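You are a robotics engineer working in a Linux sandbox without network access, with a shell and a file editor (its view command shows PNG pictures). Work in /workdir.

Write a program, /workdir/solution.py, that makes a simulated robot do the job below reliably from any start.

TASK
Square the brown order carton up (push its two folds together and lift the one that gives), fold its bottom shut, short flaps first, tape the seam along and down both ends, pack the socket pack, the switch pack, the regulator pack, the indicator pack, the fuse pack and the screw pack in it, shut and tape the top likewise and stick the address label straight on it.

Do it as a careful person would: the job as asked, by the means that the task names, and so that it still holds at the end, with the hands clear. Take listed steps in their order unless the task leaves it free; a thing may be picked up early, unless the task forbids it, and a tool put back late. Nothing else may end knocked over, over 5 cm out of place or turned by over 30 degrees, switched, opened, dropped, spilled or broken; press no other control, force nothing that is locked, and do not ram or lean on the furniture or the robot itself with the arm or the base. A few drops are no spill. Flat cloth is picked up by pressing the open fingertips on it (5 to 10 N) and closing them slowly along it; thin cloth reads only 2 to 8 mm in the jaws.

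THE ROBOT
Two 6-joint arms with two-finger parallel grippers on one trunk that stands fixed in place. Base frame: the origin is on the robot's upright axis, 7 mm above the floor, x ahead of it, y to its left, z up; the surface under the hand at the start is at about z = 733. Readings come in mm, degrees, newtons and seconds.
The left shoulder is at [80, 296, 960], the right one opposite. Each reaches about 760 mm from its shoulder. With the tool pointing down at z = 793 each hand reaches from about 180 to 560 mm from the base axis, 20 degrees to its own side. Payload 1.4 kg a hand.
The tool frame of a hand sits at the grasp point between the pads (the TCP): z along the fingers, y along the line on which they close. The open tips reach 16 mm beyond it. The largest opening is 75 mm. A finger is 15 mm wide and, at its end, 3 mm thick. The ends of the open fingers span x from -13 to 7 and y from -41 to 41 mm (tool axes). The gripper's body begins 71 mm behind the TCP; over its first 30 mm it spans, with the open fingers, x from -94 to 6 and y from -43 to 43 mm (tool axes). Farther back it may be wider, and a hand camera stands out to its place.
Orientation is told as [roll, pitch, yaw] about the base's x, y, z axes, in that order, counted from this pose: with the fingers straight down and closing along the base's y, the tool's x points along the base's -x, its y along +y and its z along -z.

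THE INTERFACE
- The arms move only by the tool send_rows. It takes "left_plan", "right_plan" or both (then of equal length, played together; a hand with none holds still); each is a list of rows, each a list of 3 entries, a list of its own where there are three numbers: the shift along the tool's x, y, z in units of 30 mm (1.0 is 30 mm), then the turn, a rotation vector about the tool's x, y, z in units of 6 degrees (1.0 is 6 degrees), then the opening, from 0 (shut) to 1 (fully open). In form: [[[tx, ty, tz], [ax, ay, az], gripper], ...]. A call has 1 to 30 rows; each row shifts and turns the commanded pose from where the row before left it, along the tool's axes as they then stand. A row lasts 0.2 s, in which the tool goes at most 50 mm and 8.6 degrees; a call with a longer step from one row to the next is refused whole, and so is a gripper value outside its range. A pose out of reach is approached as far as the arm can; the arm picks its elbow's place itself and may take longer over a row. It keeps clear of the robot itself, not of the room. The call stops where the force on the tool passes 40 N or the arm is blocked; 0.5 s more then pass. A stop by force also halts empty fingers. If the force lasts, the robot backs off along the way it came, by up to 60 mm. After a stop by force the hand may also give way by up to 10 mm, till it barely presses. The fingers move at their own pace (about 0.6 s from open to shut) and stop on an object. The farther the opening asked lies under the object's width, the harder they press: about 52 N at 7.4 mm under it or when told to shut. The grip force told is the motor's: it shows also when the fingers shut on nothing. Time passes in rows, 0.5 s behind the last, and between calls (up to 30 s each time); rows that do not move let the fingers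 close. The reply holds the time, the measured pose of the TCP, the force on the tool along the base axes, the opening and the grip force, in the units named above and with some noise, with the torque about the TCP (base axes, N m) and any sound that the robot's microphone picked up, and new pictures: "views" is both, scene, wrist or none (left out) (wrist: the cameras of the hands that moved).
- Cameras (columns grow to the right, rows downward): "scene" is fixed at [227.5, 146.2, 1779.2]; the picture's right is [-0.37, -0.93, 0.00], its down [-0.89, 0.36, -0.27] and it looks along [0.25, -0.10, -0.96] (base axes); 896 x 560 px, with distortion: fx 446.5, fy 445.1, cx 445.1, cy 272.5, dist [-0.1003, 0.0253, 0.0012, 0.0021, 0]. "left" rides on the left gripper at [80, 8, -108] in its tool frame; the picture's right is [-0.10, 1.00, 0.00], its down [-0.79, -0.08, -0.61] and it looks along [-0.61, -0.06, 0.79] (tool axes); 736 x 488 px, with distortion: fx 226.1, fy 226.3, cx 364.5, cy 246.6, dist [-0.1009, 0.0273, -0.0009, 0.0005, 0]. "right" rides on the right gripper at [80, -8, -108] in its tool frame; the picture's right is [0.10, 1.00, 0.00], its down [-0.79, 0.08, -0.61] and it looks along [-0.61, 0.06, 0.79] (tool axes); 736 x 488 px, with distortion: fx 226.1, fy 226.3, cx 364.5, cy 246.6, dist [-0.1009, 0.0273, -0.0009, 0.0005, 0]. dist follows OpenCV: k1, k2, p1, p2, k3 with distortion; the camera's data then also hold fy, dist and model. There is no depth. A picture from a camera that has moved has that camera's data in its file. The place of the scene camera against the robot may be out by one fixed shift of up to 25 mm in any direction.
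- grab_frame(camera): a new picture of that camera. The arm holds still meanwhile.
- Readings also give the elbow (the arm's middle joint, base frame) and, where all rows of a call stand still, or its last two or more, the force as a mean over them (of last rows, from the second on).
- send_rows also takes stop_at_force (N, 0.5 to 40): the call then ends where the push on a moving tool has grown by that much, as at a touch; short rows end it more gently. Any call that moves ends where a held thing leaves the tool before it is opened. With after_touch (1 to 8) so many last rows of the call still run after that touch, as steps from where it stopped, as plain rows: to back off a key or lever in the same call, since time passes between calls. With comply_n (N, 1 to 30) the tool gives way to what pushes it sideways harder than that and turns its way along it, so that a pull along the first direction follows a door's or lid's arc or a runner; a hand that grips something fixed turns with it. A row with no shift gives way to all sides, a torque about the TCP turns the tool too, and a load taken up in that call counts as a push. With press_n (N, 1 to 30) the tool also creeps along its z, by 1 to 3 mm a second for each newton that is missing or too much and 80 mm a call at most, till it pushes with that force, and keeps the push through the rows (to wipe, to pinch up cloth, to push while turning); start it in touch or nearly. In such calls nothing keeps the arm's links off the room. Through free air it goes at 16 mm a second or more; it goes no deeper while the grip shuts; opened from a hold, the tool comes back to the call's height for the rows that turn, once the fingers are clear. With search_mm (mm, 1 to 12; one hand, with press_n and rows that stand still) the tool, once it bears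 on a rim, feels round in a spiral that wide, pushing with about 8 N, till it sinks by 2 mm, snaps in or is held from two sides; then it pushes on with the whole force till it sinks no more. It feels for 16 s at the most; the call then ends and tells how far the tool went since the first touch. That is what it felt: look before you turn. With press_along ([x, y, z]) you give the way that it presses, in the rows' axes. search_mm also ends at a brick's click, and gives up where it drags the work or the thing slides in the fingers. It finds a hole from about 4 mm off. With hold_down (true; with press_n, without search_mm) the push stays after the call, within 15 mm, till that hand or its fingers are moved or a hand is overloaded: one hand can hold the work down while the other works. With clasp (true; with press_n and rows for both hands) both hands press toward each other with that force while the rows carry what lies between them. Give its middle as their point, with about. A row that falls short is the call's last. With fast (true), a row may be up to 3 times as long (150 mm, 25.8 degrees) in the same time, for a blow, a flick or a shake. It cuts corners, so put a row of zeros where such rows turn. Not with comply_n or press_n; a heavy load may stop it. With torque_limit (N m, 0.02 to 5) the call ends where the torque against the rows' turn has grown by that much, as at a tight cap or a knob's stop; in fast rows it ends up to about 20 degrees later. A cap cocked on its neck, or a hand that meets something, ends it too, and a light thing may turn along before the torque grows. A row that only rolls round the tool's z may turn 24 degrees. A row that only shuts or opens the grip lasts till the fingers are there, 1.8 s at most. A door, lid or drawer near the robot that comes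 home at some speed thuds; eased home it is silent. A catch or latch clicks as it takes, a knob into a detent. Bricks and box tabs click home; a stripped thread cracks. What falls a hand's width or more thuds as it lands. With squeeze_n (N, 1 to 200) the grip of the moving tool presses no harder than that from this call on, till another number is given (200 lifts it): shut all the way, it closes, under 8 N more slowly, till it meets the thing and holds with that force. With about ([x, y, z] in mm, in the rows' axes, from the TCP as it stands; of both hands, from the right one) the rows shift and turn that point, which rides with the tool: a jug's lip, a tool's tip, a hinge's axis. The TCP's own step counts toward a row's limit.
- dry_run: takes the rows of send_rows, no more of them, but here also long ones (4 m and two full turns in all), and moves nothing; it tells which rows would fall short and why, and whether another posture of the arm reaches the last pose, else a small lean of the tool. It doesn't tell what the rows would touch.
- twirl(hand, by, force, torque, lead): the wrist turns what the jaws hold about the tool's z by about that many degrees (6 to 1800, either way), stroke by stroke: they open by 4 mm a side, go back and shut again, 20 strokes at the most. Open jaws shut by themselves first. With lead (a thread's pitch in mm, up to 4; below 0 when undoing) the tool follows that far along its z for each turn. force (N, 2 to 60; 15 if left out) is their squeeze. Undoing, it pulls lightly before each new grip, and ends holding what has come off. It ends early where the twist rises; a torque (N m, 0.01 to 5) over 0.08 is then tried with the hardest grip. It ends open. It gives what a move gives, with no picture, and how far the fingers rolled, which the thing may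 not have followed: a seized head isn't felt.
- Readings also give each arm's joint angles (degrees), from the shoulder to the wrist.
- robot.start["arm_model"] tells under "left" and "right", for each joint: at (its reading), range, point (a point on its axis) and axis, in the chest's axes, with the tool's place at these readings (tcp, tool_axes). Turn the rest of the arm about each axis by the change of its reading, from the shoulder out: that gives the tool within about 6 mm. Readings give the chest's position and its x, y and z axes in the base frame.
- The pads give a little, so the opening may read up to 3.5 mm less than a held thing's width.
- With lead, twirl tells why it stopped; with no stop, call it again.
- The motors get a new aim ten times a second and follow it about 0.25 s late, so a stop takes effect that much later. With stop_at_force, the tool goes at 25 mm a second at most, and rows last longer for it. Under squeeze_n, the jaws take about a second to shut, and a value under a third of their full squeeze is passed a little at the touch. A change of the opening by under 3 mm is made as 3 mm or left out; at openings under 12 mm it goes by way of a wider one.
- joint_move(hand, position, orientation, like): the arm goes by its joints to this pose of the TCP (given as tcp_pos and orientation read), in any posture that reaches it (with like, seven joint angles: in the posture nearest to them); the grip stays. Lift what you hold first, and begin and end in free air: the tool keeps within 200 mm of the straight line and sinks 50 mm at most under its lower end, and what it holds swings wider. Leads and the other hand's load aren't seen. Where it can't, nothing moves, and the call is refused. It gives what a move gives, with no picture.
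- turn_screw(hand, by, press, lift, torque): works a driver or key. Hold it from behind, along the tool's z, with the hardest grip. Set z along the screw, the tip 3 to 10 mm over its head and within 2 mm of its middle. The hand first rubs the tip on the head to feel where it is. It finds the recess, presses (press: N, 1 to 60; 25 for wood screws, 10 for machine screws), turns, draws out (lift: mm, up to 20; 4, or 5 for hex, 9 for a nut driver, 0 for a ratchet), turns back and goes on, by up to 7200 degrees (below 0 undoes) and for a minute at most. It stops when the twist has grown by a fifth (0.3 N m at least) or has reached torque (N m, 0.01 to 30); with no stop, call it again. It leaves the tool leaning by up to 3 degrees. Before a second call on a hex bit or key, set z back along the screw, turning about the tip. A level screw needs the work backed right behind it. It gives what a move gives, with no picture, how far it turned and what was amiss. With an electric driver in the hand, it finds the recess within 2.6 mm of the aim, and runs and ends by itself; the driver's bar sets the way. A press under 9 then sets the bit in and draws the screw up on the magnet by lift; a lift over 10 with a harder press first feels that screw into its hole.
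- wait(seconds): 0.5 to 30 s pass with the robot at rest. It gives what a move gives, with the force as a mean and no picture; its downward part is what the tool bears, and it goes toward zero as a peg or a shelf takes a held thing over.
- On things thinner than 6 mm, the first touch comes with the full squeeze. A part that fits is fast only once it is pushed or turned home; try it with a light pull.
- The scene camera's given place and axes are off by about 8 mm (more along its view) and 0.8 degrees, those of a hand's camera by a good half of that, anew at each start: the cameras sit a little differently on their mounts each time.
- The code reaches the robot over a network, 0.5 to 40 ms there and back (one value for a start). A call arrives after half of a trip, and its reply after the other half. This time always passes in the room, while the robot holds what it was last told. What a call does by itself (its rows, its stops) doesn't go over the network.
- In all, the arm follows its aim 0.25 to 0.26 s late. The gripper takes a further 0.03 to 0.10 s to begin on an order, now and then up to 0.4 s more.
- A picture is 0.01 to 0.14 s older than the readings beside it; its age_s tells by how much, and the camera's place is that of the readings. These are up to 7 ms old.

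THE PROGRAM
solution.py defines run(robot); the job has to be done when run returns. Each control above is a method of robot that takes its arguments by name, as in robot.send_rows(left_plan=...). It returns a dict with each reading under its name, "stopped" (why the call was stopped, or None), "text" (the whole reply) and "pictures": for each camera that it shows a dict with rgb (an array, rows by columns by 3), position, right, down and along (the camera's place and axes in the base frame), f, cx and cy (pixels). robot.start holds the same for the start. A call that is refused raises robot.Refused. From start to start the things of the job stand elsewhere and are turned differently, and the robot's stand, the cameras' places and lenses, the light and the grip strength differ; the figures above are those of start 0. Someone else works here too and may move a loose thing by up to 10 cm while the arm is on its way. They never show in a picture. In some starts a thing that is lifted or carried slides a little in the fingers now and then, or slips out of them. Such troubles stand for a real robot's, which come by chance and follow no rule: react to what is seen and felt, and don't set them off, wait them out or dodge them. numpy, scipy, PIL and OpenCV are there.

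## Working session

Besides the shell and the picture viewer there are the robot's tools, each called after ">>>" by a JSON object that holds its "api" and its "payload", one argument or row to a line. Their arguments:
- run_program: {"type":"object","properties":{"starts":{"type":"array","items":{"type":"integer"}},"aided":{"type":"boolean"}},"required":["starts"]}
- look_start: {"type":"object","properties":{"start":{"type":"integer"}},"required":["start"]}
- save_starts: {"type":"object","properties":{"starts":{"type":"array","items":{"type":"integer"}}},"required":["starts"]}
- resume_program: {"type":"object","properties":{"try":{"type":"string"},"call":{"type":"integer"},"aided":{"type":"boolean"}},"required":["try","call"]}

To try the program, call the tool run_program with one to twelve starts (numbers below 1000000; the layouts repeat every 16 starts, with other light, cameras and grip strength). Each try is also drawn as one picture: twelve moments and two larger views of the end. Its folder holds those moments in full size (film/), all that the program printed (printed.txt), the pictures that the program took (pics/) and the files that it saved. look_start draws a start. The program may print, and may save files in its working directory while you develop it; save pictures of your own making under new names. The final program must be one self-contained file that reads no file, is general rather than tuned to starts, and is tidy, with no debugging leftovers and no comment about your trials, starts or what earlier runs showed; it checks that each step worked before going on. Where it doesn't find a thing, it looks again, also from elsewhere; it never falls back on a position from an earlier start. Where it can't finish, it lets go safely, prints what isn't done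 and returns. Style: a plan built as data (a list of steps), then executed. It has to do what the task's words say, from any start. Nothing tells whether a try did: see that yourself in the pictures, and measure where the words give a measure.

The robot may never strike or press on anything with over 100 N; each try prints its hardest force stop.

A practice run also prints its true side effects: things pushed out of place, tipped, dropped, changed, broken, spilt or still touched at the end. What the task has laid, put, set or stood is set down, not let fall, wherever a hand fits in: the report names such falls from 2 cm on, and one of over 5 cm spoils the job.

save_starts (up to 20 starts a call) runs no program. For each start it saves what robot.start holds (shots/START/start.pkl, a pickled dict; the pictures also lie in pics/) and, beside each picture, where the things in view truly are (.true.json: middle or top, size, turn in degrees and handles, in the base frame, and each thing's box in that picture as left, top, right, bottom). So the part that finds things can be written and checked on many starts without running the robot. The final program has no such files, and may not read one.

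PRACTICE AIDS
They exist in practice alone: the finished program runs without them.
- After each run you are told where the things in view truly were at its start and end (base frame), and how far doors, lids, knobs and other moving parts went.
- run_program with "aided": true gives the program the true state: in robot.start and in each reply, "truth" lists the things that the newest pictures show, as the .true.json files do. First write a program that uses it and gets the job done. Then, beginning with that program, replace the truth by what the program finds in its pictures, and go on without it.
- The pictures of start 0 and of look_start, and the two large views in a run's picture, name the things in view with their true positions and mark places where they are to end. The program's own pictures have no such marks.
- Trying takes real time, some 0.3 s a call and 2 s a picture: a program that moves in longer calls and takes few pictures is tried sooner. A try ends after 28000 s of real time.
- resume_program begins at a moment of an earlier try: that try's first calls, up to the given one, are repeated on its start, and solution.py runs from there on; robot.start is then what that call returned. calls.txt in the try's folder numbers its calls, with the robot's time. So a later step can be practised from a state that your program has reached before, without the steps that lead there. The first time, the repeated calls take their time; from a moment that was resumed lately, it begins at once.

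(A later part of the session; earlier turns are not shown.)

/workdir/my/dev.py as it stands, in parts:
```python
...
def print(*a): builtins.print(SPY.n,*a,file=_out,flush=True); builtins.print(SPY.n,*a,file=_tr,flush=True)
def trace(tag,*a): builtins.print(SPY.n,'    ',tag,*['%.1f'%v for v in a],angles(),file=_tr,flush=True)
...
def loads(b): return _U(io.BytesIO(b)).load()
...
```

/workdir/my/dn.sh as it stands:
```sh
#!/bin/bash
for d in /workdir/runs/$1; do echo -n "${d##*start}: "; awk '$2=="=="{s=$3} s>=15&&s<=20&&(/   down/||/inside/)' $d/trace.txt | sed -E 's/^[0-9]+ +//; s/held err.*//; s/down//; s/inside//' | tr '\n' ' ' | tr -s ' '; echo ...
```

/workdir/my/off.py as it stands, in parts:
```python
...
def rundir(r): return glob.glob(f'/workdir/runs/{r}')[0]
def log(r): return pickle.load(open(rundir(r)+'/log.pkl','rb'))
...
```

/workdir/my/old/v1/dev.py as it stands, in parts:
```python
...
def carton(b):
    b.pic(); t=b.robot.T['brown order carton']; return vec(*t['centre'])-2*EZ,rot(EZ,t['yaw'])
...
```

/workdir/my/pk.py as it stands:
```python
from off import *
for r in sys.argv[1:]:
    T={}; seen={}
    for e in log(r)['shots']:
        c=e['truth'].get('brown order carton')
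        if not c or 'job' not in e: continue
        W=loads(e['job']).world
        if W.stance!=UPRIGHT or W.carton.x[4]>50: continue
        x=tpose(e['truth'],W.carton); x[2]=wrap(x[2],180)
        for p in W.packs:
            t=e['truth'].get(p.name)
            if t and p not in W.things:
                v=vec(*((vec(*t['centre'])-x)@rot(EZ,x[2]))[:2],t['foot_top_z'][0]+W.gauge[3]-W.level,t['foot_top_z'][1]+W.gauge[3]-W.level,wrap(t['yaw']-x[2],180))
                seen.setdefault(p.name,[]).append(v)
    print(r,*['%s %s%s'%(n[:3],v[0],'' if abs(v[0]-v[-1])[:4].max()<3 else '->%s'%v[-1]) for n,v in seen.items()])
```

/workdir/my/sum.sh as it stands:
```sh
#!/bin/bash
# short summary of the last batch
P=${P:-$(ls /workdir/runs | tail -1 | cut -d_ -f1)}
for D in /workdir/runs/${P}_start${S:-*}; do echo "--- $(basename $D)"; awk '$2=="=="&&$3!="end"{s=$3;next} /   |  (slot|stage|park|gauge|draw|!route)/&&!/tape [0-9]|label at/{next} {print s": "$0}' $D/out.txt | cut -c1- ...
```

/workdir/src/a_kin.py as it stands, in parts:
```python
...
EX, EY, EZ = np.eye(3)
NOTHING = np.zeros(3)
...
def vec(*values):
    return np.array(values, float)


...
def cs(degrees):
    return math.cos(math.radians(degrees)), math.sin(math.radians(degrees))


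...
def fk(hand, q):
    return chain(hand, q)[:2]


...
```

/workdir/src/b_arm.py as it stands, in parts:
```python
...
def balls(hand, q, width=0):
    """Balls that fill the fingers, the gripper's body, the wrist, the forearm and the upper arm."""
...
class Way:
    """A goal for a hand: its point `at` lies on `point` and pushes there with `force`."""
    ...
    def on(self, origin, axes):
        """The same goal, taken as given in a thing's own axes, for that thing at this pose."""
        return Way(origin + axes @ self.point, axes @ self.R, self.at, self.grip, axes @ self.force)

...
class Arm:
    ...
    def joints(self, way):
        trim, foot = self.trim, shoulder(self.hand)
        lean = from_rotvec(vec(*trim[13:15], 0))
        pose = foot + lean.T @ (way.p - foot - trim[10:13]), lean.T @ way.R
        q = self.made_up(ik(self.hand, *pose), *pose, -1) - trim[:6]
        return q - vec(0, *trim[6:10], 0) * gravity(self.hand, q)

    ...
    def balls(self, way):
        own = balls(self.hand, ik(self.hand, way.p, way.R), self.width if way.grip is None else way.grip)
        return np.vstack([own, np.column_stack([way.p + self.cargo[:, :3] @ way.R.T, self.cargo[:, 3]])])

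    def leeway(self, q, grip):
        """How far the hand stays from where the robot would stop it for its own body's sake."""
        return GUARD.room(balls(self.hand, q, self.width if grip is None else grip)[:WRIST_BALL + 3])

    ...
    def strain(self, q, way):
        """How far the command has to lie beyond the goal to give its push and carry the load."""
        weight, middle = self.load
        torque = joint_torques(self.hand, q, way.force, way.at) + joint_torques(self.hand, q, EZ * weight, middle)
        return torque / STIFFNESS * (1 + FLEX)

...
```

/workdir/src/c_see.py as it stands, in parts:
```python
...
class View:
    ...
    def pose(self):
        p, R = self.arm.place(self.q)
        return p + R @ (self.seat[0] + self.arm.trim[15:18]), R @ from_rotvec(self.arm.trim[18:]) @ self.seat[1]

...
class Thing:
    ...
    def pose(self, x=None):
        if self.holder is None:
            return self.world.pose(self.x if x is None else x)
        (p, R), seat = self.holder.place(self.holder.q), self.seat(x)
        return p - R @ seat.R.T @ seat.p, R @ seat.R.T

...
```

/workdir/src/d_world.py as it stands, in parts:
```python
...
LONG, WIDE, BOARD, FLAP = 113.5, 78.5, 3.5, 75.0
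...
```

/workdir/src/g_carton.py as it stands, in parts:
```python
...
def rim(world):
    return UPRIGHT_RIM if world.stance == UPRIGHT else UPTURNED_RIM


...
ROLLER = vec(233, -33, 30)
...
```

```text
truly, at the start (base frame, mm): brown order carton middle [412.0, 3.0, 742.0], turned -114.0 degrees; socket pack middle [319.0, 279.0, 762.0], turned 144.0 degrees; brown order carton inside top [369.0, 22.0, 818.0], turned -114.0 degrees; switch pack middle [273.0, 141.0, 762.0], turned 161.0 degrees; regulator pack middle [410.0, 267.0, 761.0], turned -109.0 degrees; indicator pack middle [453.0, 406.0, 754.0], turned -92.0 degrees; fuse pack middle [268.0, 378.0, 756.0], turned 94.0 degrees; screw pack middle [555.0, 176.0, 755.0], turned -34.0 degrees; address label middle [387.0, -479.0, 815.0], turned -94.0 degrees; brown order carton back bottom flap middle [268.0, -97.0, 751.0], turned to 0.0 degrees (shut 90.0, open 0.0); brown order carton right bottom flap middle [257.0, -131.0, 744.0], turned to -0.0 degrees (shut 90.0, open 0.0); brown order carton front bottom flap middle [329.0, 40.0, 742.0], turned to 0.0 degrees (shut 90.0, open 0.0); brown order carton back wall middle [351.0, -134.0, 751.0], turned to 178.0 degrees (shut 90.0, open 0.0); brown order carton left bottom flap middle [346.0, 70.0, 748.0], turned to 0.0 degrees (shut 90.0, open 0.0); brown order carton left wall middle [426.0, 35.0, 748.0], turned to 2.0 degrees (shut 90.0, open 0.0); brown order carton back top flap middle [435.0, -171.0, 751.0], turned to 0.0 degrees (shut 90.0, open 0.0)
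truly, at the end (base frame, mm): brown order carton middle [486.0, -3.0, 795.0], turned -94.0 degrees; address label middle [435.0, 4.0, 850.0], turned -4.0 degrees; label feeder middle [413.0, -481.0, 777.0], turned -94.0 degrees; red tape gun middle [501.0, -339.0, 769.0], turned -1.0 degrees; brown order carton left top flap middle [415.0, 76.0, 844.0], turned to 89.9 degrees (shut 90.0, open 0.0); brown order carton left wall middle [417.0, 114.0, 795.0], turned to 89.7 degrees (shut 90.0, open 0.0); brown order carton right top flap middle [404.0, -71.0, 844.0], turned to 89.9 degrees (shut 90.0, open 0.0); brown order carton right wall middle [402.0, -110.0, 795.0], turned to 89.7 degrees (shut 90.0, open 0.0); brown order carton back top flap middle [371.0, 5.0, 848.0], turned to 90.2 degrees (shut 90.0, open 0.0); brown order carton front top flap middle [448.0, 0.0, 848.0], turned to 90.2 degrees (shut 90.0, open 0.0); brown order carton back wall middle [333.0, 7.0, 795.0], turned to 90.3 degrees (shut 90.0, open 0.0)
truly, parts that move: brown order carton back bottom flap turns from 90 (shut) to 0 (open) degrees: 0 at the start, 0 to 90.4 on the way, 90 at the end; brown order carton right bottom flap turns from 90 (shut) to 0 (open) degrees: -0 at the start, -0 to 152.7 on the way, 89.7 at the end; brown order carton front bottom flap turns from 90 (shut) to 0 (open) degrees: 0 at the start, 0 to 90.3 on the way, 90 at the end; brown order carton back wall turns from 90 (shut) to 0 (open) degrees: 178 at the start, 45 to 178 on the way, 90.3 at the end; brown order carton left bottom flap turns from 90 (shut) to 0 (open) degrees: 0 at the start, 0 to 149.5 on the way, 89.7 at the end; brown order carton left wall turns from 90 (shut) to 0 (open) degrees: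 2 at the start, 2 to 135 on the way, 89.7 at the end; brown order carton back top flap turns from 90 (shut) to 0 (open) degrees: 0 at the start, -0.1 to 90.3 on the way, 90.2 at the end; brown order carton front top flap turns from 90 (shut) to 0 (open) degrees: 0 at the start, 0 to 90.3 on the way, 90.2 at the end

start 68: the program ran to its end; ended at 1392 s after 569 calls; force stops 1, the hardest at 50 N; side effects: do fuses was dropped, not set down; fuse pack was let fall 7 cm into its place; picture: runs/086_start68/film.png
truly, at the start (base frame, mm): socket pack middle [414.0, 599.0, 770.0], turned -114.0 degrees; brown order carton inside top [517.0, 253.0, 827.0], turned -163.0 degrees; switch pack middle [410.0, 461.0, 770.0], turned -144.0 degrees; regulator pack middle [407.0, 361.0, 769.0], turned -30.0 degrees; indicator pack middle [584.0, 443.0, 762.0], turned -123.0 degrees; fuse pack middle [288.0, 394.0, 764.0], turned 74.0 degrees; screw pack middle [615.0, 565.0, 763.0], turned 155.0 degrees; address label middle [543.0, -354.0, 823.0], turned -100.0 degrees; brown order carton right top flap middle [378.0, 71.0, 753.0], turned to -0.0 degrees (shut 90.0, open 0.0); brown order carton back top flap middle [413.0, 77.0, 759.0], turned to 0.0 degrees (shut 90.0, open 0.0); brown order carton right wall middle [353.0, 155.0, 753.0], turned to 2.0 degrees (shut 90.0, open 0.0); brown order carton back wall middle [386.0, 165.0, 759.0], turned to 178.0 degrees (shut 90.0, open 0.0); brown order carton right bottom flap middle [328.0, 239.0, 753.0], turned to -0.0 degrees (shut 90.0, open 0.0); brown order carton back bottom flap middle [360.0, 253.0, 759.0], turned to 0.0 degrees (shut 90.0, open 0.0); brown order carton front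 top flap middle [556.0, 120.0, 750.0], turned to 0.0 degrees (shut 90.0, open 0.0); red tape gun middle [517.0, -149.0, 777.0], turned 3.0 degrees
truly, at the end (base frame, mm): brown order carton middle [490.0, 69.0, 803.0], turned -97.0 degrees; address label middle [437.0, 77.0, 858.0], turned -7.0 degrees; brown order carton left top flap middle [423.0, 152.0, 851.0], turned to 91.9 degrees (shut 90.0, open 0.0); brown order carton left wall middle [428.0, 189.0, 803.0], turned to 89.8 degrees (shut 90.0, open 0.0); label feeder middle [568.0, -358.0, 786.0], turned -100.0 degrees; brown order carton back top flap middle [375.0, 83.0, 856.0], turned to 90.2 degrees (shut 90.0, open 0.0); brown order carton front top flap middle [452.0, 74.0, 856.0], turned to 90.2 degrees (shut 90.0, open 0.0); brown order carton back wall middle [337.0, 88.0, 803.0], turned to 90.2 degrees (shut 90.0, open 0.0); red tape gun middle [524.0, -146.0, 777.0], turned 5.0 degrees; brown order carton right top flap middle [404.0, 5.0, 852.0], turned to 89.9 degrees (shut 90.0, open 0.0); brown order carton right wall middle [399.0, -32.0, 803.0], turned to 89.8 degrees (shut 90.0, open 0.0)
truly, parts that move: brown order carton right top flap turns from 90 (shut) to 0 (open) degrees: -0 at the start, -16.7 to 136.1 on the way, 89.9 at the end; brown order carton back top flap turns from 90 (shut) to 0 (open) degrees: 0 at the start, 0 to 90.4 on the way, 90.2 at the end; brown order carton right wall turns from 90 (shut) to 0 (open) degrees: 2 at the start, 2 to 91.8 on the way, 89.8 at the end; brown order carton back wall turns from 90 (shut) to 0 (open) degrees: 178 at the start, 45 to 178 on the way, 90.2 at the end; brown order carton right bottom flap turns from 90 (shut)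 to 0 (open) degrees: -0 at the start, -0 to 150.1 on the way, 89.7 at the end; brown order carton back bottom flap turns from 90 (shut) to 0 (open) degrees: 0 at the start, 0 to 90.3 on the way, 90 at the end; brown order carton front top flap turns from 90 (shut) to 0 (open) degrees: 0 at the start, 0 to 90.5 on the way, 90.2 at the end; brown order carton front bottom flap turns from 90 (shut) to 0 (open) degrees: 0 at the start, 0 to 90.4 on the way, 90 at the end

start 69: the program ran to its end; ended at 1362 s after 569 calls; force stops 0; side effects: do fuses was dropped, not set down; fuse pack was let fall 7 cm into its place; picture: runs/086_start69/film.png
truly, at the start (base frame, mm): brown order carton middle [426.0, 162.0, 750.0], turned -88.0 degrees; socket pack middle [473.0, 557.0, 770.0], turned 34.0 degrees; brown order carton inside top [379.0, 161.0, 826.0], turned -88.0 degrees; switch pack middle [337.0, 404.0, 770.0], turned -160.0 degrees; regulator pack middle [625.0, 460.0, 769.0], turned 81.0 degrees; indicator pack middle [448.0, 366.0, 762.0], turned -151.0 degrees; fuse pack middle [607.0, 355.0, 764.0], turned 84.0 degrees; screw pack middle [641.0, 280.0, 763.0], turned 57.0 degrees; address label middle [515.0, -336.0, 823.0], turned -105.0 degrees; brown order carton back bottom flap middle [339.0, 10.0, 759.0], turned to 0.0 degrees (shut 90.0, open 0.0); brown order carton right bottom flap middle [344.0, -25.0, 752.0], turned to -0.0 degrees (shut 90.0, open 0.0); brown order carton front bottom flap middle [335.0, 160.0, 750.0], turned to 0.0 degrees (shut 90.0, open 0.0); brown order carton left bottom flap middle [338.0, 195.0, 756.0], turned to 0.0 degrees (shut 90.0, open 0.0); brown order carton back wall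 middle [430.0, 13.0, 759.0], turned to 178.0 degrees (shut 90.0, open 0.0); brown order carton right wall middle [431.0, -23.0, 752.0], turned to 2.0 degrees (shut 90.0, open 0.0); brown order carton left wall middle [425.0, 198.0, 756.0], turned to 2.0 degrees (shut 90.0, open 0.0)
truly, at the end (base frame, mm): brown order carton middle [485.0, 41.0, 803.0], turned -95.0 degrees; address label middle [436.0, 46.0, 858.0], turned -4.0 degrees; label feeder middle [540.0, -343.0, 785.0], turned -105.0 degrees; brown order carton left top flap middle [416.0, 117.0, 852.0], turned to 90.7 degrees (shut 90.0, open 0.0); brown order carton left wall middle [418.0, 156.0, 803.0], turned to 87.4 degrees (shut 90.0, open 0.0); brown order carton back top flap middle [370.0, 44.0, 856.0], turned to 90.2 degrees (shut 90.0, open 0.0); brown order carton front top flap middle [447.0, 44.0, 856.0], turned to 90.3 degrees (shut 90.0, open 0.0); brown order carton right wall middle [398.0, -67.0, 803.0], turned to 87.4 degrees (shut 90.0, open 0.0); brown order carton right top flap middle [400.0, -29.0, 852.0], turned to 90.0 degrees (shut 90.0, open 0.0); brown order carton back wall middle [332.0, 48.0, 803.0], turned to 92.6 degrees (shut 90.0, open 0.0); red tape gun middle [593.0, -126.0, 777.0], turned 16.0 degrees
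truly, parts that move: brown order carton back bottom flap turns from 90 (shut) to 0 (open) degrees: 0 at the start, 0 to 90.4 on the way, 90 at the end; brown order carton right bottom flap turns from 90 (shut) to 0 (open) degrees: -0 at the start, -0 to 152.4 on the way, 89.7 at the end; brown order carton front bottom flap turns from 90 (shut) to 0 (open) degrees: 0 at the start, 0 to 90.4 on the way, 90 at the end; brown order carton left bottom flap turns from 90 (shut) to 0 (open) degrees: 0 at the start, 0 to 150.1 on the way, 89.7 at the end; brown order carton back wall turns from 90 (shut) to 0 (open) degrees: 178 at the start, 45 to 178 on the way, 92.6 at the end; brown order carton right wall turns from 90 (shut) to 0 (open) degrees: 2 at the start, 2 to 135 on the way, 87.4 at the end; brown order carton left wall turns from 90 (shut) to 0 (open) degrees: 2 at the start, 2 to 135 on the way, 87.4 at the end; brown order carton left top flap turns from 90 (shut) to 0 (open) degrees: 0 at the start, -1.5 to 149.8 on the way, 90.7 at the end

start 71: the program ran to its end; ended at 1106 s after 495 calls; force stops 0; side effects: do carton left top is still touched; do carton right top is still touched; fuse pack was let fall 2 cm into its place; picture: runs/086_start71/film.png
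truly, at the start (base frame, mm): brown order carton middle [314.0, 146.0, 734.0], turned -55.0 degrees; socket pack middle [158.0, 512.0, 754.0], turned -73.0 degrees; brown order carton inside top [276.0, 119.0, 811.0], turned -55.0 degrees; switch pack middle [406.0, 405.0, 754.0], turned -135.0 degrees; regulator pack middle [310.0, 585.0, 753.0], turned 178.0 degrees; indicator pack middle [225.0, 329.0, 746.0], turned -134.0 degrees; fuse pack middle [532.0, 191.0, 748.0], turned 92.0 degrees; screw pack middle [502.0, 482.0, 747.0], turned 4.0 degrees; address label middle [589.0, -313.0, 808.0], turned -112.0 degrees; brown order carton front bottom flap middle [240.0, 93.0, 734.0], turned to 0.0 degrees (shut 90.0, open 0.0); brown order carton back bottom flap middle [327.0, -29.0, 743.0], turned to 0.0 degrees (shut 90.0, open 0.0); brown order carton left bottom flap middle [222.0, 124.0, 741.0], turned to 0.0 degrees (shut 90.0, open 0.0); brown order carton back wall middle [401.0, 24.0, 743.0], turned to 178.0 degrees (shut 90.0, open 0.0); brown order carton left wall middle [294.0, 175.0, 741.0], turned to 2.0 degrees (shut 90.0, open 0.0); brown order carton left top flap middle [365.0, 225.0, 741.0], turned to 0.0 degrees (shut 90.0, open 0.0); brown order carton front top flap middle [388.0, 199.0, 734.0], turned to 0.0 degrees (shut 90.0, open 0.0)
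truly, at the end (base frame, mm): brown order carton middle [497.0, 29.0, 787.0], turned -89.0 degrees; socket pack middle [463.0, 54.0, 761.0], turned 90.0 degrees; regulator pack middle [395.0, 33.0, 759.0], turned 0.0 degrees; fuse pack middle [465.0, -1.0, 798.0], turned 91.0 degrees; screw pack middle [397.0, 34.0, 795.0], turned 178.0 degrees; address label middle [589.0, -313.0, 808.0], turned -112.0 degrees; brown order carton left top flap middle [420.0, 113.0, 807.0], turned to 141.9 degrees (shut 90.0, open 0.0); brown order carton right top flap middle [419.0, -50.0, 826.0], turned to 105.4 degrees (shut 90.0, open 0.0); brown order carton left wall middle [419.0, 137.0, 787.0], turned to 87.4 degrees (shut 90.0, open 0.0); brown order carton right wall middle [421.0, -87.0, 787.0], turned to 87.4 degrees (shut 90.0, open 0.0); brown order carton back top flap middle [344.0, 21.0, 879.0], turned to 0.4 degrees (shut 90.0, open 0.0); brown order carton front top flap middle [497.0, 29.0, 879.0], turned to -0.2 degrees (shut 90.0, open 0.0); brown order carton back wall middle [343.0, 21.0, 787.0], turned to 92.6 degrees (shut 90.0, open 0.0); carton leaflet middle [727.0, 180.0, 865.0], turned -82.0 degrees; label feeder middle [613.0, -323.0, 770.0], turned -112.0 degrees
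truly, parts that move: brown order carton front bottom flap turns from 90 (shut) to 0 (open) degrees: 0 at the start, 0 to 90.4 on the way, 90 at the end; brown order carton back bottom flap turns from 90 (shut) to 0 (open) degrees: 0 at the start, 0 to 90.4 on the way, 90 at the end; brown order carton left bottom flap turns from 90 (shut) to 0 (open) degrees: 0 at the start, 0 to 152.3 on the way, 89.7 at the end; brown order carton back wall turns from 90 (shut) to 0 (open) degrees: 178 at the start, 45 to 178 on the way, 92.6 at the end; brown order carton left wall turns from 90 (shut) to 0 (open) degrees: 2 at the start, 2 to 135 on the way, 87.4 at the end; brown order carton left top flap turns from 90 (shut) to 0 (open) degrees: 0 at the start, -1.5 to 143.6 on the way, 141.9 at the end; brown order carton front top flap turns from 90 (shut) to 0 (open) degrees: 0 at the start, -0.2 to 1.3 on the way, -0.2 at the end; brown order carton back top flap turns from 90 (shut) to 0 (open) degrees: 0 at the start, 0 to 0.7 on the way, 0.4 at the end

start 72: the program ran to its end; ended at 1506 s after 612 calls; force stops 0; side effects: none; picture: runs/086_start72/film.png
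truly, at the start (base frame, mm): brown order carton middle [393.0, 168.0, 751.0], turned -67.0 degrees; socket pack middle [450.0, 486.0, 771.0], turned -56.0 degrees; brown order carton inside top [349.0, 149.0, 827.0], turned -67.0 degrees; switch pack middle [317.0, 369.0, 771.0], turned -98.0 degrees; regulator pack middle [627.0, 375.0, 770.0], turned -23.0 degrees; indicator pack middle [718.0, 209.0, 763.0], turned 36.0 degrees; fuse pack middle [604.0, 243.0, 765.0], turned -67.0 degrees; screw pack middle [532.0, 324.0, 764.0], turned 2.0 degrees; address label middle [369.0, -438.0, 824.0], turned -90.0 degrees; brown order carton back bottom flap middle [368.0, -6.0, 760.0], turned to 0.0 degrees (shut 90.0, open 0.0); brown order carton front bottom flap middle [309.0, 132.0, 751.0], turned to 0.0 degrees (shut 90.0, open 0.0); brown order carton left bottom flap middle [298.0, 165.0, 757.0], turned to 0.0 degrees (shut 90.0, open 0.0); brown order carton back wall middle [452.0, 30.0, 760.0], turned to 178.0 degrees (shut 90.0, open 0.0); brown order carton left wall middle [379.0, 200.0, 757.0], turned to 2.0 degrees (shut 90.0, open 0.0); brown order carton left top flap middle [459.0, 235.0, 757.0], turned to 0.0 degrees (shut 90.0, open 0.0); brown order carton front top flap middle [476.0, 204.0, 751.0], turned to 0.0 degrees (shut 90.0, open 0.0)
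truly, at the end (base frame, mm): brown order carton middle [513.0, 9.0, 804.0], turned -88.0 degrees; indicator pack middle [400.0, -59.0, 770.0], turned -1.0 degrees; address label middle [467.0, 6.0, 859.0], turned 2.0 degrees; label feeder middle [395.0, -439.0, 786.0], turned -90.0 degrees; red tape gun middle [419.0, -261.0, 778.0], turned -12.0 degrees; brown order carton left top flap middle [435.0, 77.0, 853.0], turned to 91.0 degrees (shut 90.0, open 0.0); brown order carton left wall middle [433.0, 115.0, 804.0], turned to 87.4 degrees (shut 90.0, open 0.0); brown order carton right top flap middle [437.0, -70.0, 853.0], turned to 90.7 degrees (shut 90.0, open 0.0); brown order carton right wall middle [440.0, -108.0, 804.0], turned to 87.4 degrees (shut 90.0, open 0.0); brown order carton front top flap middle [475.0, 8.0, 857.0], turned to 90.3 degrees (shut 90.0, open 0.0); brown order carton back top flap middle [398.0, -1.0, 857.0], turned to 90.2 degrees (shut 90.0, open 0.0); brown order carton back wall middle [359.0, -2.0, 804.0], turned to 92.6 degrees (shut 90.0, open 0.0)
truly, parts that move: brown order carton back bottom flap turns from 90 (shut) to 0 (open) degrees: 0 at the start, 0 to 90.4 on the way, 90 at the end; brown order carton front bottom flap turns from 90 (shut) to 0 (open) degrees: 0 at the start, 0 to 90.4 on the way, 90 at the end; brown order carton left bottom flap turns from 90 (shut) to 0 (open) degrees: 0 at the start, 0 to 151.3 on the way, 89.7 at the end; brown order carton back wall turns from 90 (shut) to 0 (open) degrees: 178 at the start, 45 to 178 on the way, 92.6 at the end; brown order carton left wall turns from 90 (shut) to 0 (open) degrees: 2 at the start, 2 to 135 on the way, 87.4 at the end; brown order carton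 left top flap turns from 90 (shut) to 0 (open) degrees: 0 at the start, -1.5 to 150.3 on the way, 91 at the end; brown order carton front top flap turns from 90 (shut) to 0 (open) degrees: 0 at the start, 0 to 90.4 on the way, 90.3 at the end; brown order carton right bottom flap turns from 90 (shut) to 0 (open) degrees: -0 at the start, -0 to 151.1 on the way, 89.7 at the end

start 75: the program ran to its end; ended at 1460 s after 598 calls; force stops 0; side effects: do fuses was dropped, not set down; fuse pack was let fall 7 cm into its place; picture: runs/086_start75/film.png
truly, at the start (base frame, mm): brown order carton middle [533.0, 242.0, 749.0], turned -89.0 degrees; socket pack middle [505.0, 566.0, 769.0], turned -94.0 degrees; brown order carton inside top [486.0, 242.0, 826.0], turned -89.0 degrees; switch pack middle [381.0, 609.0, 769.0], turned 8.0 degrees; regulator pack middle [670.0, 584.0, 768.0], turned 17.0 degrees; indicator pack middle [366.0, 398.0, 761.0], turned -156.0 degrees; fuse pack middle [399.0, 498.0, 763.0], turned 171.0 degrees; screw pack middle [717.0, 488.0, 762.0], turned -83.0 degrees; address label middle [726.0, -303.0, 823.0], turned -110.0 degrees; brown order carton back bottom flap middle [443.0, 91.0, 758.0], turned to 0.0 degrees (shut 90.0, open 0.0); brown order carton right bottom flap middle [447.0, 56.0, 752.0], turned to -0.0 degrees (shut 90.0, open 0.0); brown order carton left bottom flap middle [445.0, 277.0, 756.0], turned to 0.0 degrees (shut 90.0, open 0.0); brown order carton front bottom flap middle [442.0, 241.0, 749.0], turned to 0.0 degrees (shut 90.0, open 0.0); brown order carton back wall middle [534.0, 92.0, 758.0], turned to 178.0 degrees (shut 90.0, open 0.0); brown order carton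 left wall middle [533.0, 277.0, 756.0], turned to 2.0 degrees (shut 90.0, open 0.0); brown order carton left top flap middle [620.0, 278.0, 756.0], turned to 0.0 degrees (shut 90.0, open 0.0)
truly, at the end (base frame, mm): brown order carton middle [546.0, 67.0, 802.0], turned -97.0 degrees; address label middle [494.0, 74.0, 857.0], turned -6.0 degrees; brown order carton left top flap middle [479.0, 149.0, 851.0], turned to 91.5 degrees (shut 90.0, open 0.0); brown order carton left wall middle [483.0, 187.0, 802.0], turned to 89.1 degrees (shut 90.0, open 0.0); brown order carton back top flap middle [431.0, 79.0, 855.0], turned to 90.2 degrees (shut 90.0, open 0.0); brown order carton front top flap middle [508.0, 72.0, 855.0], turned to 90.3 degrees (shut 90.0, open 0.0); brown order carton back wall middle [393.0, 84.0, 802.0], turned to 90.9 degrees (shut 90.0, open 0.0); brown order carton right top flap middle [460.0, 3.0, 852.0], turned to 90.0 degrees (shut 90.0, open 0.0); brown order carton right wall middle [456.0, -35.0, 802.0], turned to 89.1 degrees (shut 90.0, open 0.0); red tape gun middle [611.0, -115.0, 776.0], turned 20.0 degrees; label feeder middle [750.0, -312.0, 785.0], turned -110.0 degrees
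truly, parts that move: brown order carton back bottom flap turns from 90 (shut) to 0 (open) degrees: 0 at the start, 0 to 90.4 on the way, 90 at the end; brown order carton right bottom flap turns from 90 (shut) to 0 (open) degrees: -0 at the start, -0 to 151.8 on the way, 89.7 at the end; brown order carton left bottom flap turns from 90 (shut) to 0 (open) degrees: 0 at the start, 0 to 150.2 on the way, 89.7 at the end; brown order carton front bottom flap turns from 90 (shut) to 0 (open) degrees: 0 at the start, 0 to 90.4 on the way, 90 at the end; brown order carton back wall turns from 90 (shut) to 0 (open) degrees: 178 at the start, 45 to 178 on the way, 90.9 at the end; brown order carton left wall turns from 90 (shut) to 0 (open) degrees: 2 at the start, 2 to 135 on the way, 89.1 at the end; brown order carton left top flap turns from 90 (shut) to 0 (open) degrees: 0 at the start, -1.5 to 151.1 on the way, 91.5 at the end; brown order carton front top flap turns from 90 (shut) to 0 (open) degrees: 0 at the start, -0.1 to 90.4 on the way, 90.3 at the end
```

```bash
cd /workdir && N=24 bash my/sum.sh | grep -v "label at\|tape 3 1[12] 3 True\|== end"; for d in runs/086*; do echo -n "${d##*start}: "; grep "    off \|   off " $d/trace.txt | awk '{printf "%s ",$3}'; echo; done; python3 my/pk.py $(ls runs|grep ^086)
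```

```text
--- 086_start61
24: 427 fold the long top flaps: a finger slid off its flap
--- 086_start62
11: 200 tape the bottom seam: stopped in row 5 (right hand): the held thing left the tool; the commanded pose is now the measured 
25: 502 tape the top seam: stopped in row 5 (right hand): the held thing left the tool; the commanded pose is now the measured one
--- 086_start63
16: 278 pack the switch pack: a pose was out of reach
16: 296 pack the switch pack: the switch pack is not in the carton
16: 314 pack the switch pack: the switch pack is not in the carton
16: 332 pack the switch pack: the switch pack is not in the carton
16: 332 FAILED
--- 086_start64
22: 431 fold the short top flaps: a finger slid off its flap
24: 496 fold the long top flaps: a finger slid off its flap
--- 086_start65
5: 145 square the carton up: a finger slid off the carton's fold
11: 298 tape the bottom seam: a pose was out of reach
17: 466 pack the regulator pack: stopped in row 15 (left hand): the held thing left the tool; the commanded pose is now the measur
25: 675 tape the top seam: a pose was out of reach
25: 676 tape the top seam: a pose was out of reach
25: 753 tape the top seam: a pose was out of reach
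--- 086_start66
15: 280 pack the socket pack: the jaws closed to 0 mm on the socket pack
22: 427 fold the short top flaps: a finger slid off its flap
22: 453 fold the short top flaps: a finger slid off its flap
--- 086_start67
24: 457 fold the long top flaps: a finger slid off its flap
--- 086_start68
19: 343 pack the fuse pack: stopped in row 2 (left hand): the force on the tool passed its limit at 50 N (the readings are from af
--- 086_start69
--- 086_start71
4: 72 bring the packs within reach: the indicator pack lies elsewhere now
22: 413 fold the short top flaps: a finger slid off its flap
22: 441 fold the short top flaps: a finger slid off its flap
22: 468 fold the short top flaps: a finger slid off its flap
22: 495 fold the short top flaps: a finger slid off its flap
22: 495 FAILED
--- 086_start72
1: 34 move the tape gun aside: stopped in row 6 (right hand): the held thing left the tool; the commanded pose is now the measured
4: 83 bring the packs within reach: the fuse pack lies elsewhere now
--- 086_start75
16: 314 pack the switch pack: a pose was out of reach
16: 316 pack the switch pack: stopped in row 4 (left hand): the held thing left the tool; the commanded pose is now the measured o
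61: 28.0 -19.5 7.0 -66.5 -23.5 -8.0 -5.5 -19.5 -11.5 -8.5 
62: 33.5 -14.0 4.5 -67.5 -29.0 -4.0 -12.5 -12.0 -12.0 
63: 29.0 
64: 31.0 -17.5 8.5 -65.5 -31.5 -8.5 -5.5 14.5 10.0 6.0 
65: 27.5 -23.5 4.5 -67.0 15.5 7.5 8.0 7.5 6.5 
66: 27.5 -20.0 6.0 -66.5 16.0 6.0 13.5 9.5 7.5 
67: 22.5 -40.5 8.5 -66.5 2.5 15.0 9.0 7.5 
68: 27.0 -20.5 2.5 -68.0 -66.5 -18.5 -8.0 -8.5 
69: 27.0 -17.0 10.5 -64.0 -72.5 22.0 6.0 
71: 30.0 -20.0 4.0 -68.0 -34.5 15.0 10.0 8.5 
72: 28.5 -19.0 2.0 -69.5 19.0 8.5 7.5 9.5 9.0 6.5 
75: 32.5 -19.5 1.0 -62.0 -71.5 -11.0 -11.0 -11.0 
086_start61 soc [42 25 4 53 -90]->[38 41 7 51 88] swi [43 -31 4 70 -90]->[43 -12 4 48 -88] reg [-29 5 4 50 -3] ind [-37 -65 7 35 0] fus [43 -9 48 80 83] scr [-30 -9 45 79 -2]
086_start62 soc [44 30 4 54 -90]->[43 40 7 51 87] swi [44 -27 3 53 -90] reg [-23 0 3 46 -2] ind [-36 -62 7 35 2] fus [44 -9 46 83 87] scr [-26 -10 45 75 -3]
086_start63 soc [44 26 4 54 -90]->[42 41 7 52 -89]
086_start64 soc [43 28 3 54 -90]->[43 39 7 51 88] swi [44 -27 4 53 -90] reg [-22 7 4 50 -3] ind [-35 -62 7 35 2] fus [44 -9 46 83 88] scr [-21 8 46 80 -2]
086_start65 soc [43 26 4 53 -90] swi [44 -29 4 53 -90] reg [-25 6 4 50 0] ind [-34 -61 7 35 1] fus [42 6 49 83 -87] scr [-22 7 46 80 -1]
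086_start66 soc [41 26 3 53 -90] swi [44 -32 4 54 -90] reg [-25 5 4 49 0] ind [-35 -61 7 35 1] fus [43 6 49 83 -87] scr [-23 9 46 79 -1]
086_start67 soc [44 20 3 52 -90]->[41 34 3 55 80] swi [42 -45 7 57 -88] reg [-29 7 4 50 1] ind [-38 -61 7 35 -1] fus [43 -2 40 85 88] scr [-23 7 46 79 -1]
086_start68 soc [43 24 4 53 -89] swi [44 -31 4 54 -89] reg [-27 0 4 46 0] ind [-36 -61 7 36 1] fus [40 -82 7 56 -88] scr [-25 -6 46 76 0]
086_start69 soc [44 25 3 53 -90] swi [43 -31 4 54 -90] reg [-25 9 4 50 -1] ind [-36 -58 7 35 1] fus [42 -96 7 55 -88] scr [-24 6 46 79 -2]
086_start71 soc [44 27 4 54 -90] swi [44 -29 4 54 -90] reg [-24 5 4 50 0] ind [-33 -62 8 36 0] fus [44 -31 49 86 -89] scr [-23 7 46 80 -3]
086_start72 soc [43 26 3 53 -89] swi [44 -29 4 53 -90] reg [-26 1 4 46 1] ind [-33 -62 7 35 -1] fus [43 5 49 83 -86] scr [-24 8 46 76 -2]
086_start75 soc [43 31 4 55 -87] swi [44 -27 4 53 -90] reg [-25 0 4 46 0] ind [-32 -62 8 36 1] fus [42 -85 8 56 -88] scr [-27 -11 46 76 -1]
```

```bash
cd /workdir && bash my/dn.sh '086*'; for s in 63 75 61 67; do echo --- $s; awk '$2=="=="{s=$3} s==16' runs/086_start$s/trace.txt | cut -c1-210 | head -16; done
```

```text
61:  [-3 2 1] 0.88 [11 -17 32] 0.48 [-4 0 6] 0.99 [-4 -2 8] 0.94 [4 -10 21] 0.97 0.66 0.59 [-3 1 -2] 0.78 0.82 0.78 
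62:  [0 2 0] 0.92 [0 0 1] 0.65 [3 2 3] [6 -3 8] 0.98 [1 1 2] 0.89 [12 -12 20] 0.98 0.50 [-1 -1 -1] 0.82 0.82 0.81 
63:  [0 1 2] 0.92 [4 -6 5] 0.00 0.00 0.00 
64:  [2 0 1] 0.90 [3 -0 2] 0.70 [2 -1 2] 0.99 [-0 1 4] 0.91 [12 -15 24] 0.99 0.53 0.47 [1 0 -1] 0.80 0.78 0.76 
65:  [-1 -2 5] 0.90 [-1 -2 2] 0.72 [1 0 3] [1 -2 5] 0.98 [-2 -0 3] 0.93 [-0 1 1] 0.95 0.98 0.98 [-1 -1 1] 0.82 0.81 
66:  [-1 0 3] 0.96 [-2 -1 2] 0.68 [-0 -2 1] 0.99 [-3 -0 2] 0.95 [-2 2 1] 0.97 0.92 [-1 -0 0] 0.81 0.80 0.79 
67:  [0 1 9] 0.80 [4 -10 1] 0.67 [3 -1 1] 0.98 [-7 3 6] 0.90 [-1 1 0] 0.93 [-1 4 -1] 0.81 0.74 0.75 
68:  [-2 -0 3] 0.86 [-0 -1 2] 0.67 [4 -5 7] 0.93 [-3 -1 1] 0.96 [2 -42 37] 0.74 [-1 -2 1] 0.83 0.75 0.75 
69:  [-4 3 -0] 0.83 [-3 1 2] 0.63 [1 1 -0] 0.99 [-3 2 1] 0.94 [3 -35 34] 0.71 [-3 3 -1] 0.80 0.78 
71:  [-2 1 4] 0.90 [1 -0 2] 0.73 [2 -2 2] 0.99 [-2 -0 3] 0.97 [13 -17 23] 0.99 [-1 0 -2] 0.83 0.82 0.82 
72:  [-3 -3 -0] 0.90 [-2 -3 1] 0.64 [5 -7 6] 0.99 [-3 -3 4] 0.94 [-1 2 4] 0.92 0.99 0.98 [-3 -2 -5] 0.82 0.84 0.83 
75:  [-0 2 2] 0.92 [2 -1 3] 0.32 [4 -2 6] 0.98 [-2 1 4] 0.97 [6 -37 38] 0.78 [-2 1 -3] 0.84 0.84 0.84 
--- 63
268 == 16 pack the switch pack t649 real 889
270    see switch [260 464 74] d [1 1 -0] 0.62 err [2 0 0] 
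273    took switch pack miss [1 0 -3] width 60.8 held err [0 -2 -3]
275    see carton [412 76 -1 92 0 0 0 -0] d [2 2 -0] 0.75 err [3 -2 -1] lw88
275    see switch [2 -0 -1] d [2 -0 -1] 0.31 held err [1 -2 0] 
275   slot [62, 37, -1, -1, -7, -7] 29 [36 31 109 14 84 -56]
276    down [4 -6 5] held err [12 1 -6]
278   >> ["left hand out of reach, approached as far as the arm can: row 1 (row 1: the arm can't take that pose from this posture; short by 0.0 mm and 4.0 degree"]
278 pack the switch pack: a pose was out of reach
290    see carton [402 106 1 93 0 0 0 -0] d [-10 31 2] 0.75 err [2 -2 0] 
290    see tape [338 -317 -96] d [-1 -1 0] 0.64  
290    see label [466 -325 -5] d [-0 -0 -0] 0.79 err [-0 -0 0] 
290    see switch [448 51 -92] d [0 0 0] 0.00 err [17 -46 -2] 
290    see regulator [410 577 -12] d [0 1 0] 0.81 err [0 1 1] 
290    see indicator [476 476 -36] d [0 0 -0] 0.82 err [0 1 1] 
290    see fuse [395 678 -39] d [-6 -1 3] 0.80 err [0 -1 3] 
--- 75
304 == 16 pack the switch pack t732 real 956
306    see switch [380 610 8] d [1 -1 -0] 0.65 err [-0 -1 -0] 
309    took switch pack miss [-0 1 -2] width 60.6 held err [-3 -1 -2]
311    see carton [449 77 -1 93 0 0 0 0] d [1 2 -1] 0.72 err [2 -3 -1] lw87
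311    see switch [2 3 -1] d [2 3 -1] 0.42 held err [0 -1 0] 
311   slot [49, 34, 1, 1, -6, -6] 22 [33 38 97 22 83 -61]
312    down [2 -1 3] held err [-1 1 -1]
314   >> ["left hand out of reach, approached as far as the arm can: row 1 (row 1: the arm can't take that pose from this posture; short by 0.0 mm and 3.0 degree"]
314 pack the switch pack: a pose was out of reach
316   >> ['stopped in row 4 (left hand): the held thing left the tool; the commanded pose is now the measured one']
316 pack the switch pack: stopped in row 4 (left hand): the held thing left the tool; the commanded pose is now the measured one
328    see carton [441 104 -0 93 0 0 0 0] d [-7 27 1] 0.66 err [-0 -2 -0] 
328    see tape [395 -283 -67] d [-3 0 1] 0.56 err [1 -2 1] 
328    see label [725 -303 -20] d [-1 0 -0] 0.84 err [-0 -2 0] 
328    see switch [818 -310 27] d [336 -369 118] 0.21 err [355 -385 -59] STANDS (44, 62, 50)
328    see regulator [510 532 27] d [-6 -1 0] 0.74 err [-0 1 0] 
--- 61
278 == 16 pack the switch pack t674 real 905
280    see switch [363 444 -46] d [-0 1 -0] 0.72 err [-0 1 0] 
283    took switch pack miss [-2 0 -3] width 60.8 held err [-5 1 -3]
285    see carton [412 75 -2 92 -0 0 0 -0] d [1 0 -0] 0.76 err [3 -4 -1] lw88
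285    see switch [4 -6 -0] d [4 -6 -0] 0.35 held err [2 -1 -3] 
285   slot [58, 41, -3, -3, -10, -10] 27 [36 32 106 20 83 -56]
286    down [11 -17 32] held err [6 1 -5]
293    inside 0.48
293    off -19.5
--- 67
292 == 16 pack the switch pack t709 real 947
294    see switch [515 531 27] d [1 -3 -0] 0.72 err [1 0 -0] 
297    took switch pack miss [3 3 0] width 60.8 held err [5 -1 1]
299    see carton [412 77 -1 92 0 0 0 -0] d [0 2 -1] 0.74 err [3 -2 -1] lw87
299    see switch [-3 0 -1] d [-3 0 -1] 0.34 held err [1 -0 0] 
299   slot [61, 38, 4, 4, -2, -2] 28 [36 33 107 16 84 -55]
300    down [4 -10 1] held err [10 3 -11]
307    inside 0.67
307    off -40.5
```

```bash
cd /workdir && for d in runs/0[78]*; do awk -v r=${d##*/} '$2=="=="{s=$3} /out of reach, appr/{sub(/ out of reach, approached as far as the arm can/,""); sub(/the arm can.t take that pose from this posture/,"POSTURE"); print r,"s" s, substr($0,1,130), "<<", substr(prev,1,60)} {prev=$0}' $d/trace.txt; done | tr -s ' ' | tail -40
```

```text
078_start20 s26 503 >> ["left hand: row 8 (row 8: the arm would meet the robot's body; short by 5.0 mm and 0.0 degrees)"] << 502 see carton [432 24 38 91 90 90 90 90] d [12 -7 8] 0.7
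078_start20 s26 504 >> ["left hand: row 1 (row 1: the arm would meet the robot's body; short by 5.0 mm and 1.0 degrees)"] << 503 set the carton for the label: a pose was out of reach
078_start20 s26 505 >> ["left hand: row 1 (row 1: the arm would meet the robot's body; short by 9.0 mm and 1.0 degrees)"] << 504 letting go: a pose was out of reach
078_start20 s26 506 >> ["left hand: row 1 (row 1: the arm would meet the robot's body; short by 6.0 mm and 1.0 degrees)"] << 505 set the carton for the label: a pose was out of reach
078_start20 s26 507 >> ["left hand: row 1 (row 1: the arm would meet the robot's body; short by 9.0 mm and 1.0 degrees)"] << 506 letting go: a pose was out of reach
078_start20 s26 508 >> ["left hand: row 1 (row 1: the arm would meet the robot's body; short by 6.0 mm and 1.0 degrees)"] << 507 set the carton for the label: a pose was out of reach
078_start23 s3 67 >> ["left hand: row 7 (row 7: the arm would meet the robot's body; short by 4.0 mm and 1.0 degrees)"] << 65 see carton [314 148 35 2] d [-0 -0 -0] 0.81 err [-0 0 
078_start23 s3 69 >> ["left hand: row 3 (row 3: the arm would meet the robot's body; short by 12.0 mm and 0.0 degrees)"] << 67 slide the flat carton to the middle: a pose was out of re
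079_start11 s 2 plain [338.0, 144.0, 916.4] [10.0, -80.2, -50.9] None 23.9 ['left hand: row 1 (row 1: joint 3 at its end (1 is at the shoulder); << 2 plain [340.6, 145.1, 914.4] [8.4, -79.9, -49.2] None 23.1 
079_start11 s 2 mid [336.9, 143.9, 918.5] [11.1, -80.5, -52.0] None 24.6 ['left hand: row 1 (row 1: joint 3 at its end (1 is at the shoulder); s << 2 plain [338.0, 144.0, 916.4] [10.0, -80.2, -50.9] None 23.9
079_start11 s 2 end [334.7, 144.8, 917.7] [8.8, -79.8, -49.7] None 25.4 ['left hand: row 1 (row 1: joint 3 at its end (1 is at the shoulder); sh << 2 mid [336.9, 143.9, 918.5] [11.1, -80.5, -52.0] None 24.6 [
080_start31 s16 350 >> ["left hand: row 1 (row 1: POSTURE; short by 0.0 mm and 4.0 degree"] << 348 down [-2 -7 37] held err [-1 1 -5]
083_start30 s18 401 >> ["left hand: row 1 (row 1: POSTURE; short by 0.0 mm and 5.0 degree"] << 399 down [-1 -7 42] held err [2 2 -5]
083_start41 s16 327 >> ["left hand: row 1 (row 1: POSTURE; short by 0.0 mm and 4.0 degree"] << 325 down [2 -11 2] held err [13 1 -10]
083_start47 s16 341 >> ["left hand: row 1 (row 1: POSTURE; short by 0.0 mm and 4.0 degree"] << 339 down [7 -6 6] held err [11 2 -5]
085_start53 s20 374 >> ["left hand: row 4 (row 4: POSTURE; short by 13.0 mm and 1.0 degre"] << 373 !limit left [-6 57 21 81 90 86] [610 309 971]
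086_start63 s16 278 >> ["left hand: row 1 (row 1: POSTURE; short by 0.0 mm and 4.0 degree"] << 276 down [4 -6 5] held err [12 1 -6]
086_start65 s11 298 >> ["right hand: row 13 (row 13: the arm would meet the robot's body; short by 4.0 mm and 0.0 degrees)"] << 297 roll 105.0 13.0 2.5 -3.1 -2.7 lw87 bb90 lb93 rb91 f
086_start65 s25 675 >> ["right hand: row 12 (row 12: the arm would meet the robot's body; short by 5.0 mm and 0.0 degrees)"] << 674 roll 105.0 13.0 1.4 -4.5 -4.5 lw87 lb90 fb90 bt90 l
086_start65 s25 676 >> ["right hand: row 1 (row 1: the arm would meet the robot's body; short by 10.0 mm and 1.0 degrees)"] << 675 tape the top seam: a pose was out of reach
086_start65 s25 753 >> ["right hand: row 12 (row 12: the arm would meet the robot's body; short by 5.0 mm and 0.0 degrees)"] << 752 roll 105.0 13.0 -0.3 -5.6 -4.4 lw87 lb90 fb90 bt90 
086_start75 s16 314 >> ["left hand: row 1 (row 1: POSTURE; short by 0.0 mm and 3.0 degree"] << 312 down [2 -1 3] held err [-1 1 -1]
```

```bash
cd /workdir && cat src/a_kin.py | sed -n 1,400p | grep -n "def \|^[A-Z_, ]* = " | head -60; cat my/s11.py
```

```text
8:HANDS = ("left", "right")
9:SIDE = {"left": 1.0, "right": -1.0}
10:EX, EY, EZ = np.eye(3)
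11:NOTHING = np.zeros(3)
12:DOWN = np.diag([-1.0, 1.0, -1.0])
17:def vec(*values):
21:def norm(v):
25:def unit(v):
29:def cross(a, b):
33:def cs(degrees):
37:def heading(degrees):
41:def bearing(v):
45:def wrap(degrees, period=360):
49:def from_rotvec(v):
53:def rotvec(R):
57:def rot(axis, degrees):
61:def angle(R, S):
65:def from_rpy(rpy):
69:def tool(z, x):
76:def aim(azimuth, pitch, roll=0):
82:def rectangle(x0, x1, y0, y1):
86:def disc(x, y, radius, sides=20):
90:def prism(outline, low, high):
95:def block(x0, x1, y0, y1, z0=0, z1=1):
99:def faces(solid):
110:def pierced(planes, origin, rays):
118:def first_good(rated, enough):
128:def solve(residuals, x, spread, noise, rounds=3, centre=None):
134:        J = np.array([residuals(x + step) / noise - r for step in np.diag(spread) * 1e-3]) * 1e3
142:Q_LOW = vec(-148, -88, 22, -88, 4, -118)
143:Q_MAX = vec(173, 118, 175, 88, 178, 118)
144:UPPER, FORE, FORE_BEND, WRIST, HAND, CRANK = 264.0, 252.24, 13.76, 74.0, 166.3, 44.0
145:TIP = vec(0, 0, 15)
146:PAD = vec(5, 0, 15)
147:CAMERA = vec(80, 0, -108)
150:def shoulder(hand):
154:def chain(hand, q):
170:def fk(hand, q):
174:def ik(hand, p, R):
193:def gravity(hand, q):
204:def joint_torques(hand, q, force, at):
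from off import *
names=['f%d'%(i//2) for i in range(10)]+['palm%d'%i for i in range(6)]+['motor','cam','mount','wrist','wmotor','cuff','fa1','fa2','fa3']
parts=['floor','Lw','Lf','Rw','Rf','Fw','Ff','Nw','Nf']
def chk(job,name,slot=None,shy=7):
    across, along, height, pitch, lean, back = slot or SLOTS[name]
    z=PACKS[name][1][2]
    w=Way(vec(across,along+back-shy*(along<0<across),height+z-12),rot(EY,-lean)@aim(-90,pitch),TIP,60).on(*job.world.carton.pose())
    B=job.left.balls(w)[:len(names)]; out=[]
    for pn,(_,s) in zip(parts,job.world.carton.parts()):
        for n,b in zip(names,B): out.append((round(Scene([s]).room(b[None])),n,pn))
    return sorted(out)[:6], w, B
if __name__=='__main__':
  for r in (22,26,29,30,34,42,45,48):
    st=[x for x in log('083_start%d'%r)['states'] if x['next']==16][0]; job=loads(st['job'])
    o,w,B=chk(job,'switch pack'); print(r,job.left.trim[:6],o)
  O,A=job.world.carton.pose()
  for n,b in zip(names,B): print(n,(b[:3]-O)@A,b[3])
```

```bash
cd /workdir/my && cat > tp.py <<'E'
from off import *
for r in sys.argv[1:]:
    ns=[int(l.split()[0]) for l in open(rundir(r)+'/trace.txt') if 'see tape' in l and 'held' in l]
    S={e['n']:e for e in log(r)['shots']}; out=[]
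    for n in ns:
        job=loads(S[n]['job']); W=job.world; gun,carton=W.gun,W.carton; top=rim(W)+2*BOARD; a=job.right
        def roller(along, up, lean, push=NOTHING, across=0):
            c, s = cs(lean)
            seat, axes = gun.seat(), np.array([(0, -s, -c), (0, -c, s), (-1, 0, 0)]).T
            return Way(vec(across, along, top + up), axes @ seat.R, (ROLLER - seat.p) @ seat.R, 0, push).on(*carton.pose())
        ws=[roller(-140,-52,10),roller(105,13,50,-5*EZ),roller(139,8,56),roller(138,-17,56),roller(126,-54,56,-4.5*EY),roller(150,45,40)]
        def lw(w): q=a.joints(w); return a.leeway(q+a.strain(q,w),0)
        w=ws[3]; q=a.joints(w); q=q+a.strain(q,w)
        out.append('%d %s %s q%s'%(n,carton.x[:3],vec(*map(lw,ws)),q))
    print(r[-2:],'%.1f'%a.trim[3],*out,sep=' | ')
    if r.endswith('65'): B=balls('right',q); print(B[10:24], fk('right',q)[0])
E
python3 tp.py $(ls ../runs | grep ^086) 085_start49 085_start52; grep -n "see tape.*held" ../runs/086_start65/trace.txt
```

```text
61 | -2.0 | 162 [418 -3 57] [221 100 82 59 82 141] q[91 10 116 -26 140 -51] | 468 [422 -5 54] [193 82 47 47 32 109] q[90 22 119 -40 142 -51]
62 | -1.8 | 221 [428 -19 58] [228 123 90 81 99 156] q[89 5 121 -28 134 -48] | 523 [415 -15 55] [195 77 58 58 25 117] q[91 18 124 -42 139 -47]
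63 | -0.6 | 156 [426 8 58] [233 103 81 74 73 149] q[91 10 114 -28 137 -49]
64 | -3.9 | 198 [422 -8 58] [237 113 72 72 95 145] q[90 8 120 -28 137 -53] | 532 [417 3 59] [208 70 60 53 21 99] q[91 20 126 -45 137 -52]
65 | 4.8 | 247 [414 -8 56] [191 110 90 72 69 159] q[96 9 115 -30 144 -50] | 328 [424 -11 55] [195 111 90 71 68 159] q[94 10 113 -30 144 -50] | 624 [411 -10 55] [189 85 48 44 41 112] q[97 18 122 -45 145 -50] | 702 [409 -1 57] [194 82 49 40 41 112] q[97 18 122 -46 144 -50] | 783 [423 -13 56] [200 95 51 51 41 112] q[95 16 124 -47 143 -51]
[[115 94 1056 19]
 [94 115 1016 19]
 [98 114 1075 19]
 [77 135 1035 19]
 [82 133 1094 19]
 [61 154 1054 19]
 [58 97 1056 30]
 [133 29 981 16]
 [113 43 999 14]
 [27 69 1058 31]
 [27 73 1120 34]
 [33 -4 1062 42]
 [38 -55 1100 38]
 [43 -105 1138 38]] [173 154 1025]
66 | -1.7 | 176 [412 -9 59] [221 117 98 76 97 155] q[92 3 120 -26 136 -48] | 524 [421 -8 60] [207 86 77 68 35 127] q[91 12 130 -44 135 -49]
67 | 2.0 | 176 [422 -14 56] [208 102 86 67 82 145] q[93 8 117 -30 141 -52] | 504 [405 -23 52] [178 85 40 40 35 102] q[94 21 119 -42 146 -50]
68 | 2.2 | 173 [429 -13 55] [209 108 84 75 78 155] q[91 9 114 -28 138 -56] | 447 [414 4 53] [198 67 28 22 47 105] q[93 23 114 -40 142 -54]
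69 | -7.2 | 191 [423 5 57] [250 102 78 61 84 148] q[87 11 113 -22 135 -53] | 451 [414 -0 54] [203 84 46 45 36 103] q[88 22 116 -35 139 -52]
71 | 1.9 | 182 [434 -3 59] [229 113 93 71 92 148] q[91 6 121 -33 136 -48]
72 | -0.0 | 206 [416 -7 58] [217 108 91 77 88 150] q[93 5 119 -28 137 -47] | 490 [415 -8 51] [196 79 33 33 32 103] q[91 22 115 -39 142 -45]
75 | 1.2 | 191 [455 -5 58] [250 112 97 81 93 157] q[87 8 116 -29 134 -52] | 481 [460 -13 59] [233 93 83 77 44 135] q[87 13 128 -47 132 -52]
49 | 4.6 | 256 [434 -20 57] [208 116 93 84 88 160] q[93 6 118 -32 140 -52] | 504 [422 -25 56] [197 96 63 63 42 122] q[95 14 127 -48 143 -51]
52 | 2.0 | 170 [421 -2 55] [206 106 85 68 64 155] q[92 12 110 -27 140 -55] | 475 [421 6 53] [200 71 28 26 51 106] q[92 23 114 -41 141 -55]
112:247    see tape [-6 -5 -2] d [-6 -5 -2] 0.44 held err [1 -1 1] 
189:328    see tape [-4 -6 -1] d [-4 -6 -1] 0.46 held err [1 -1 -2] 
391:624    see tape [-5 -3 2] d [-5 -3 2] 0.40 held err [1 -0 2] 
463:702    see tape [-5 -3 -2] d [-5 -3 -2] 0.47 held err [1 0 1] 
534:783    see tape [-1 -0 -1] d [-1 -0 -1] 0.43 held err [0 -0 2] 
```

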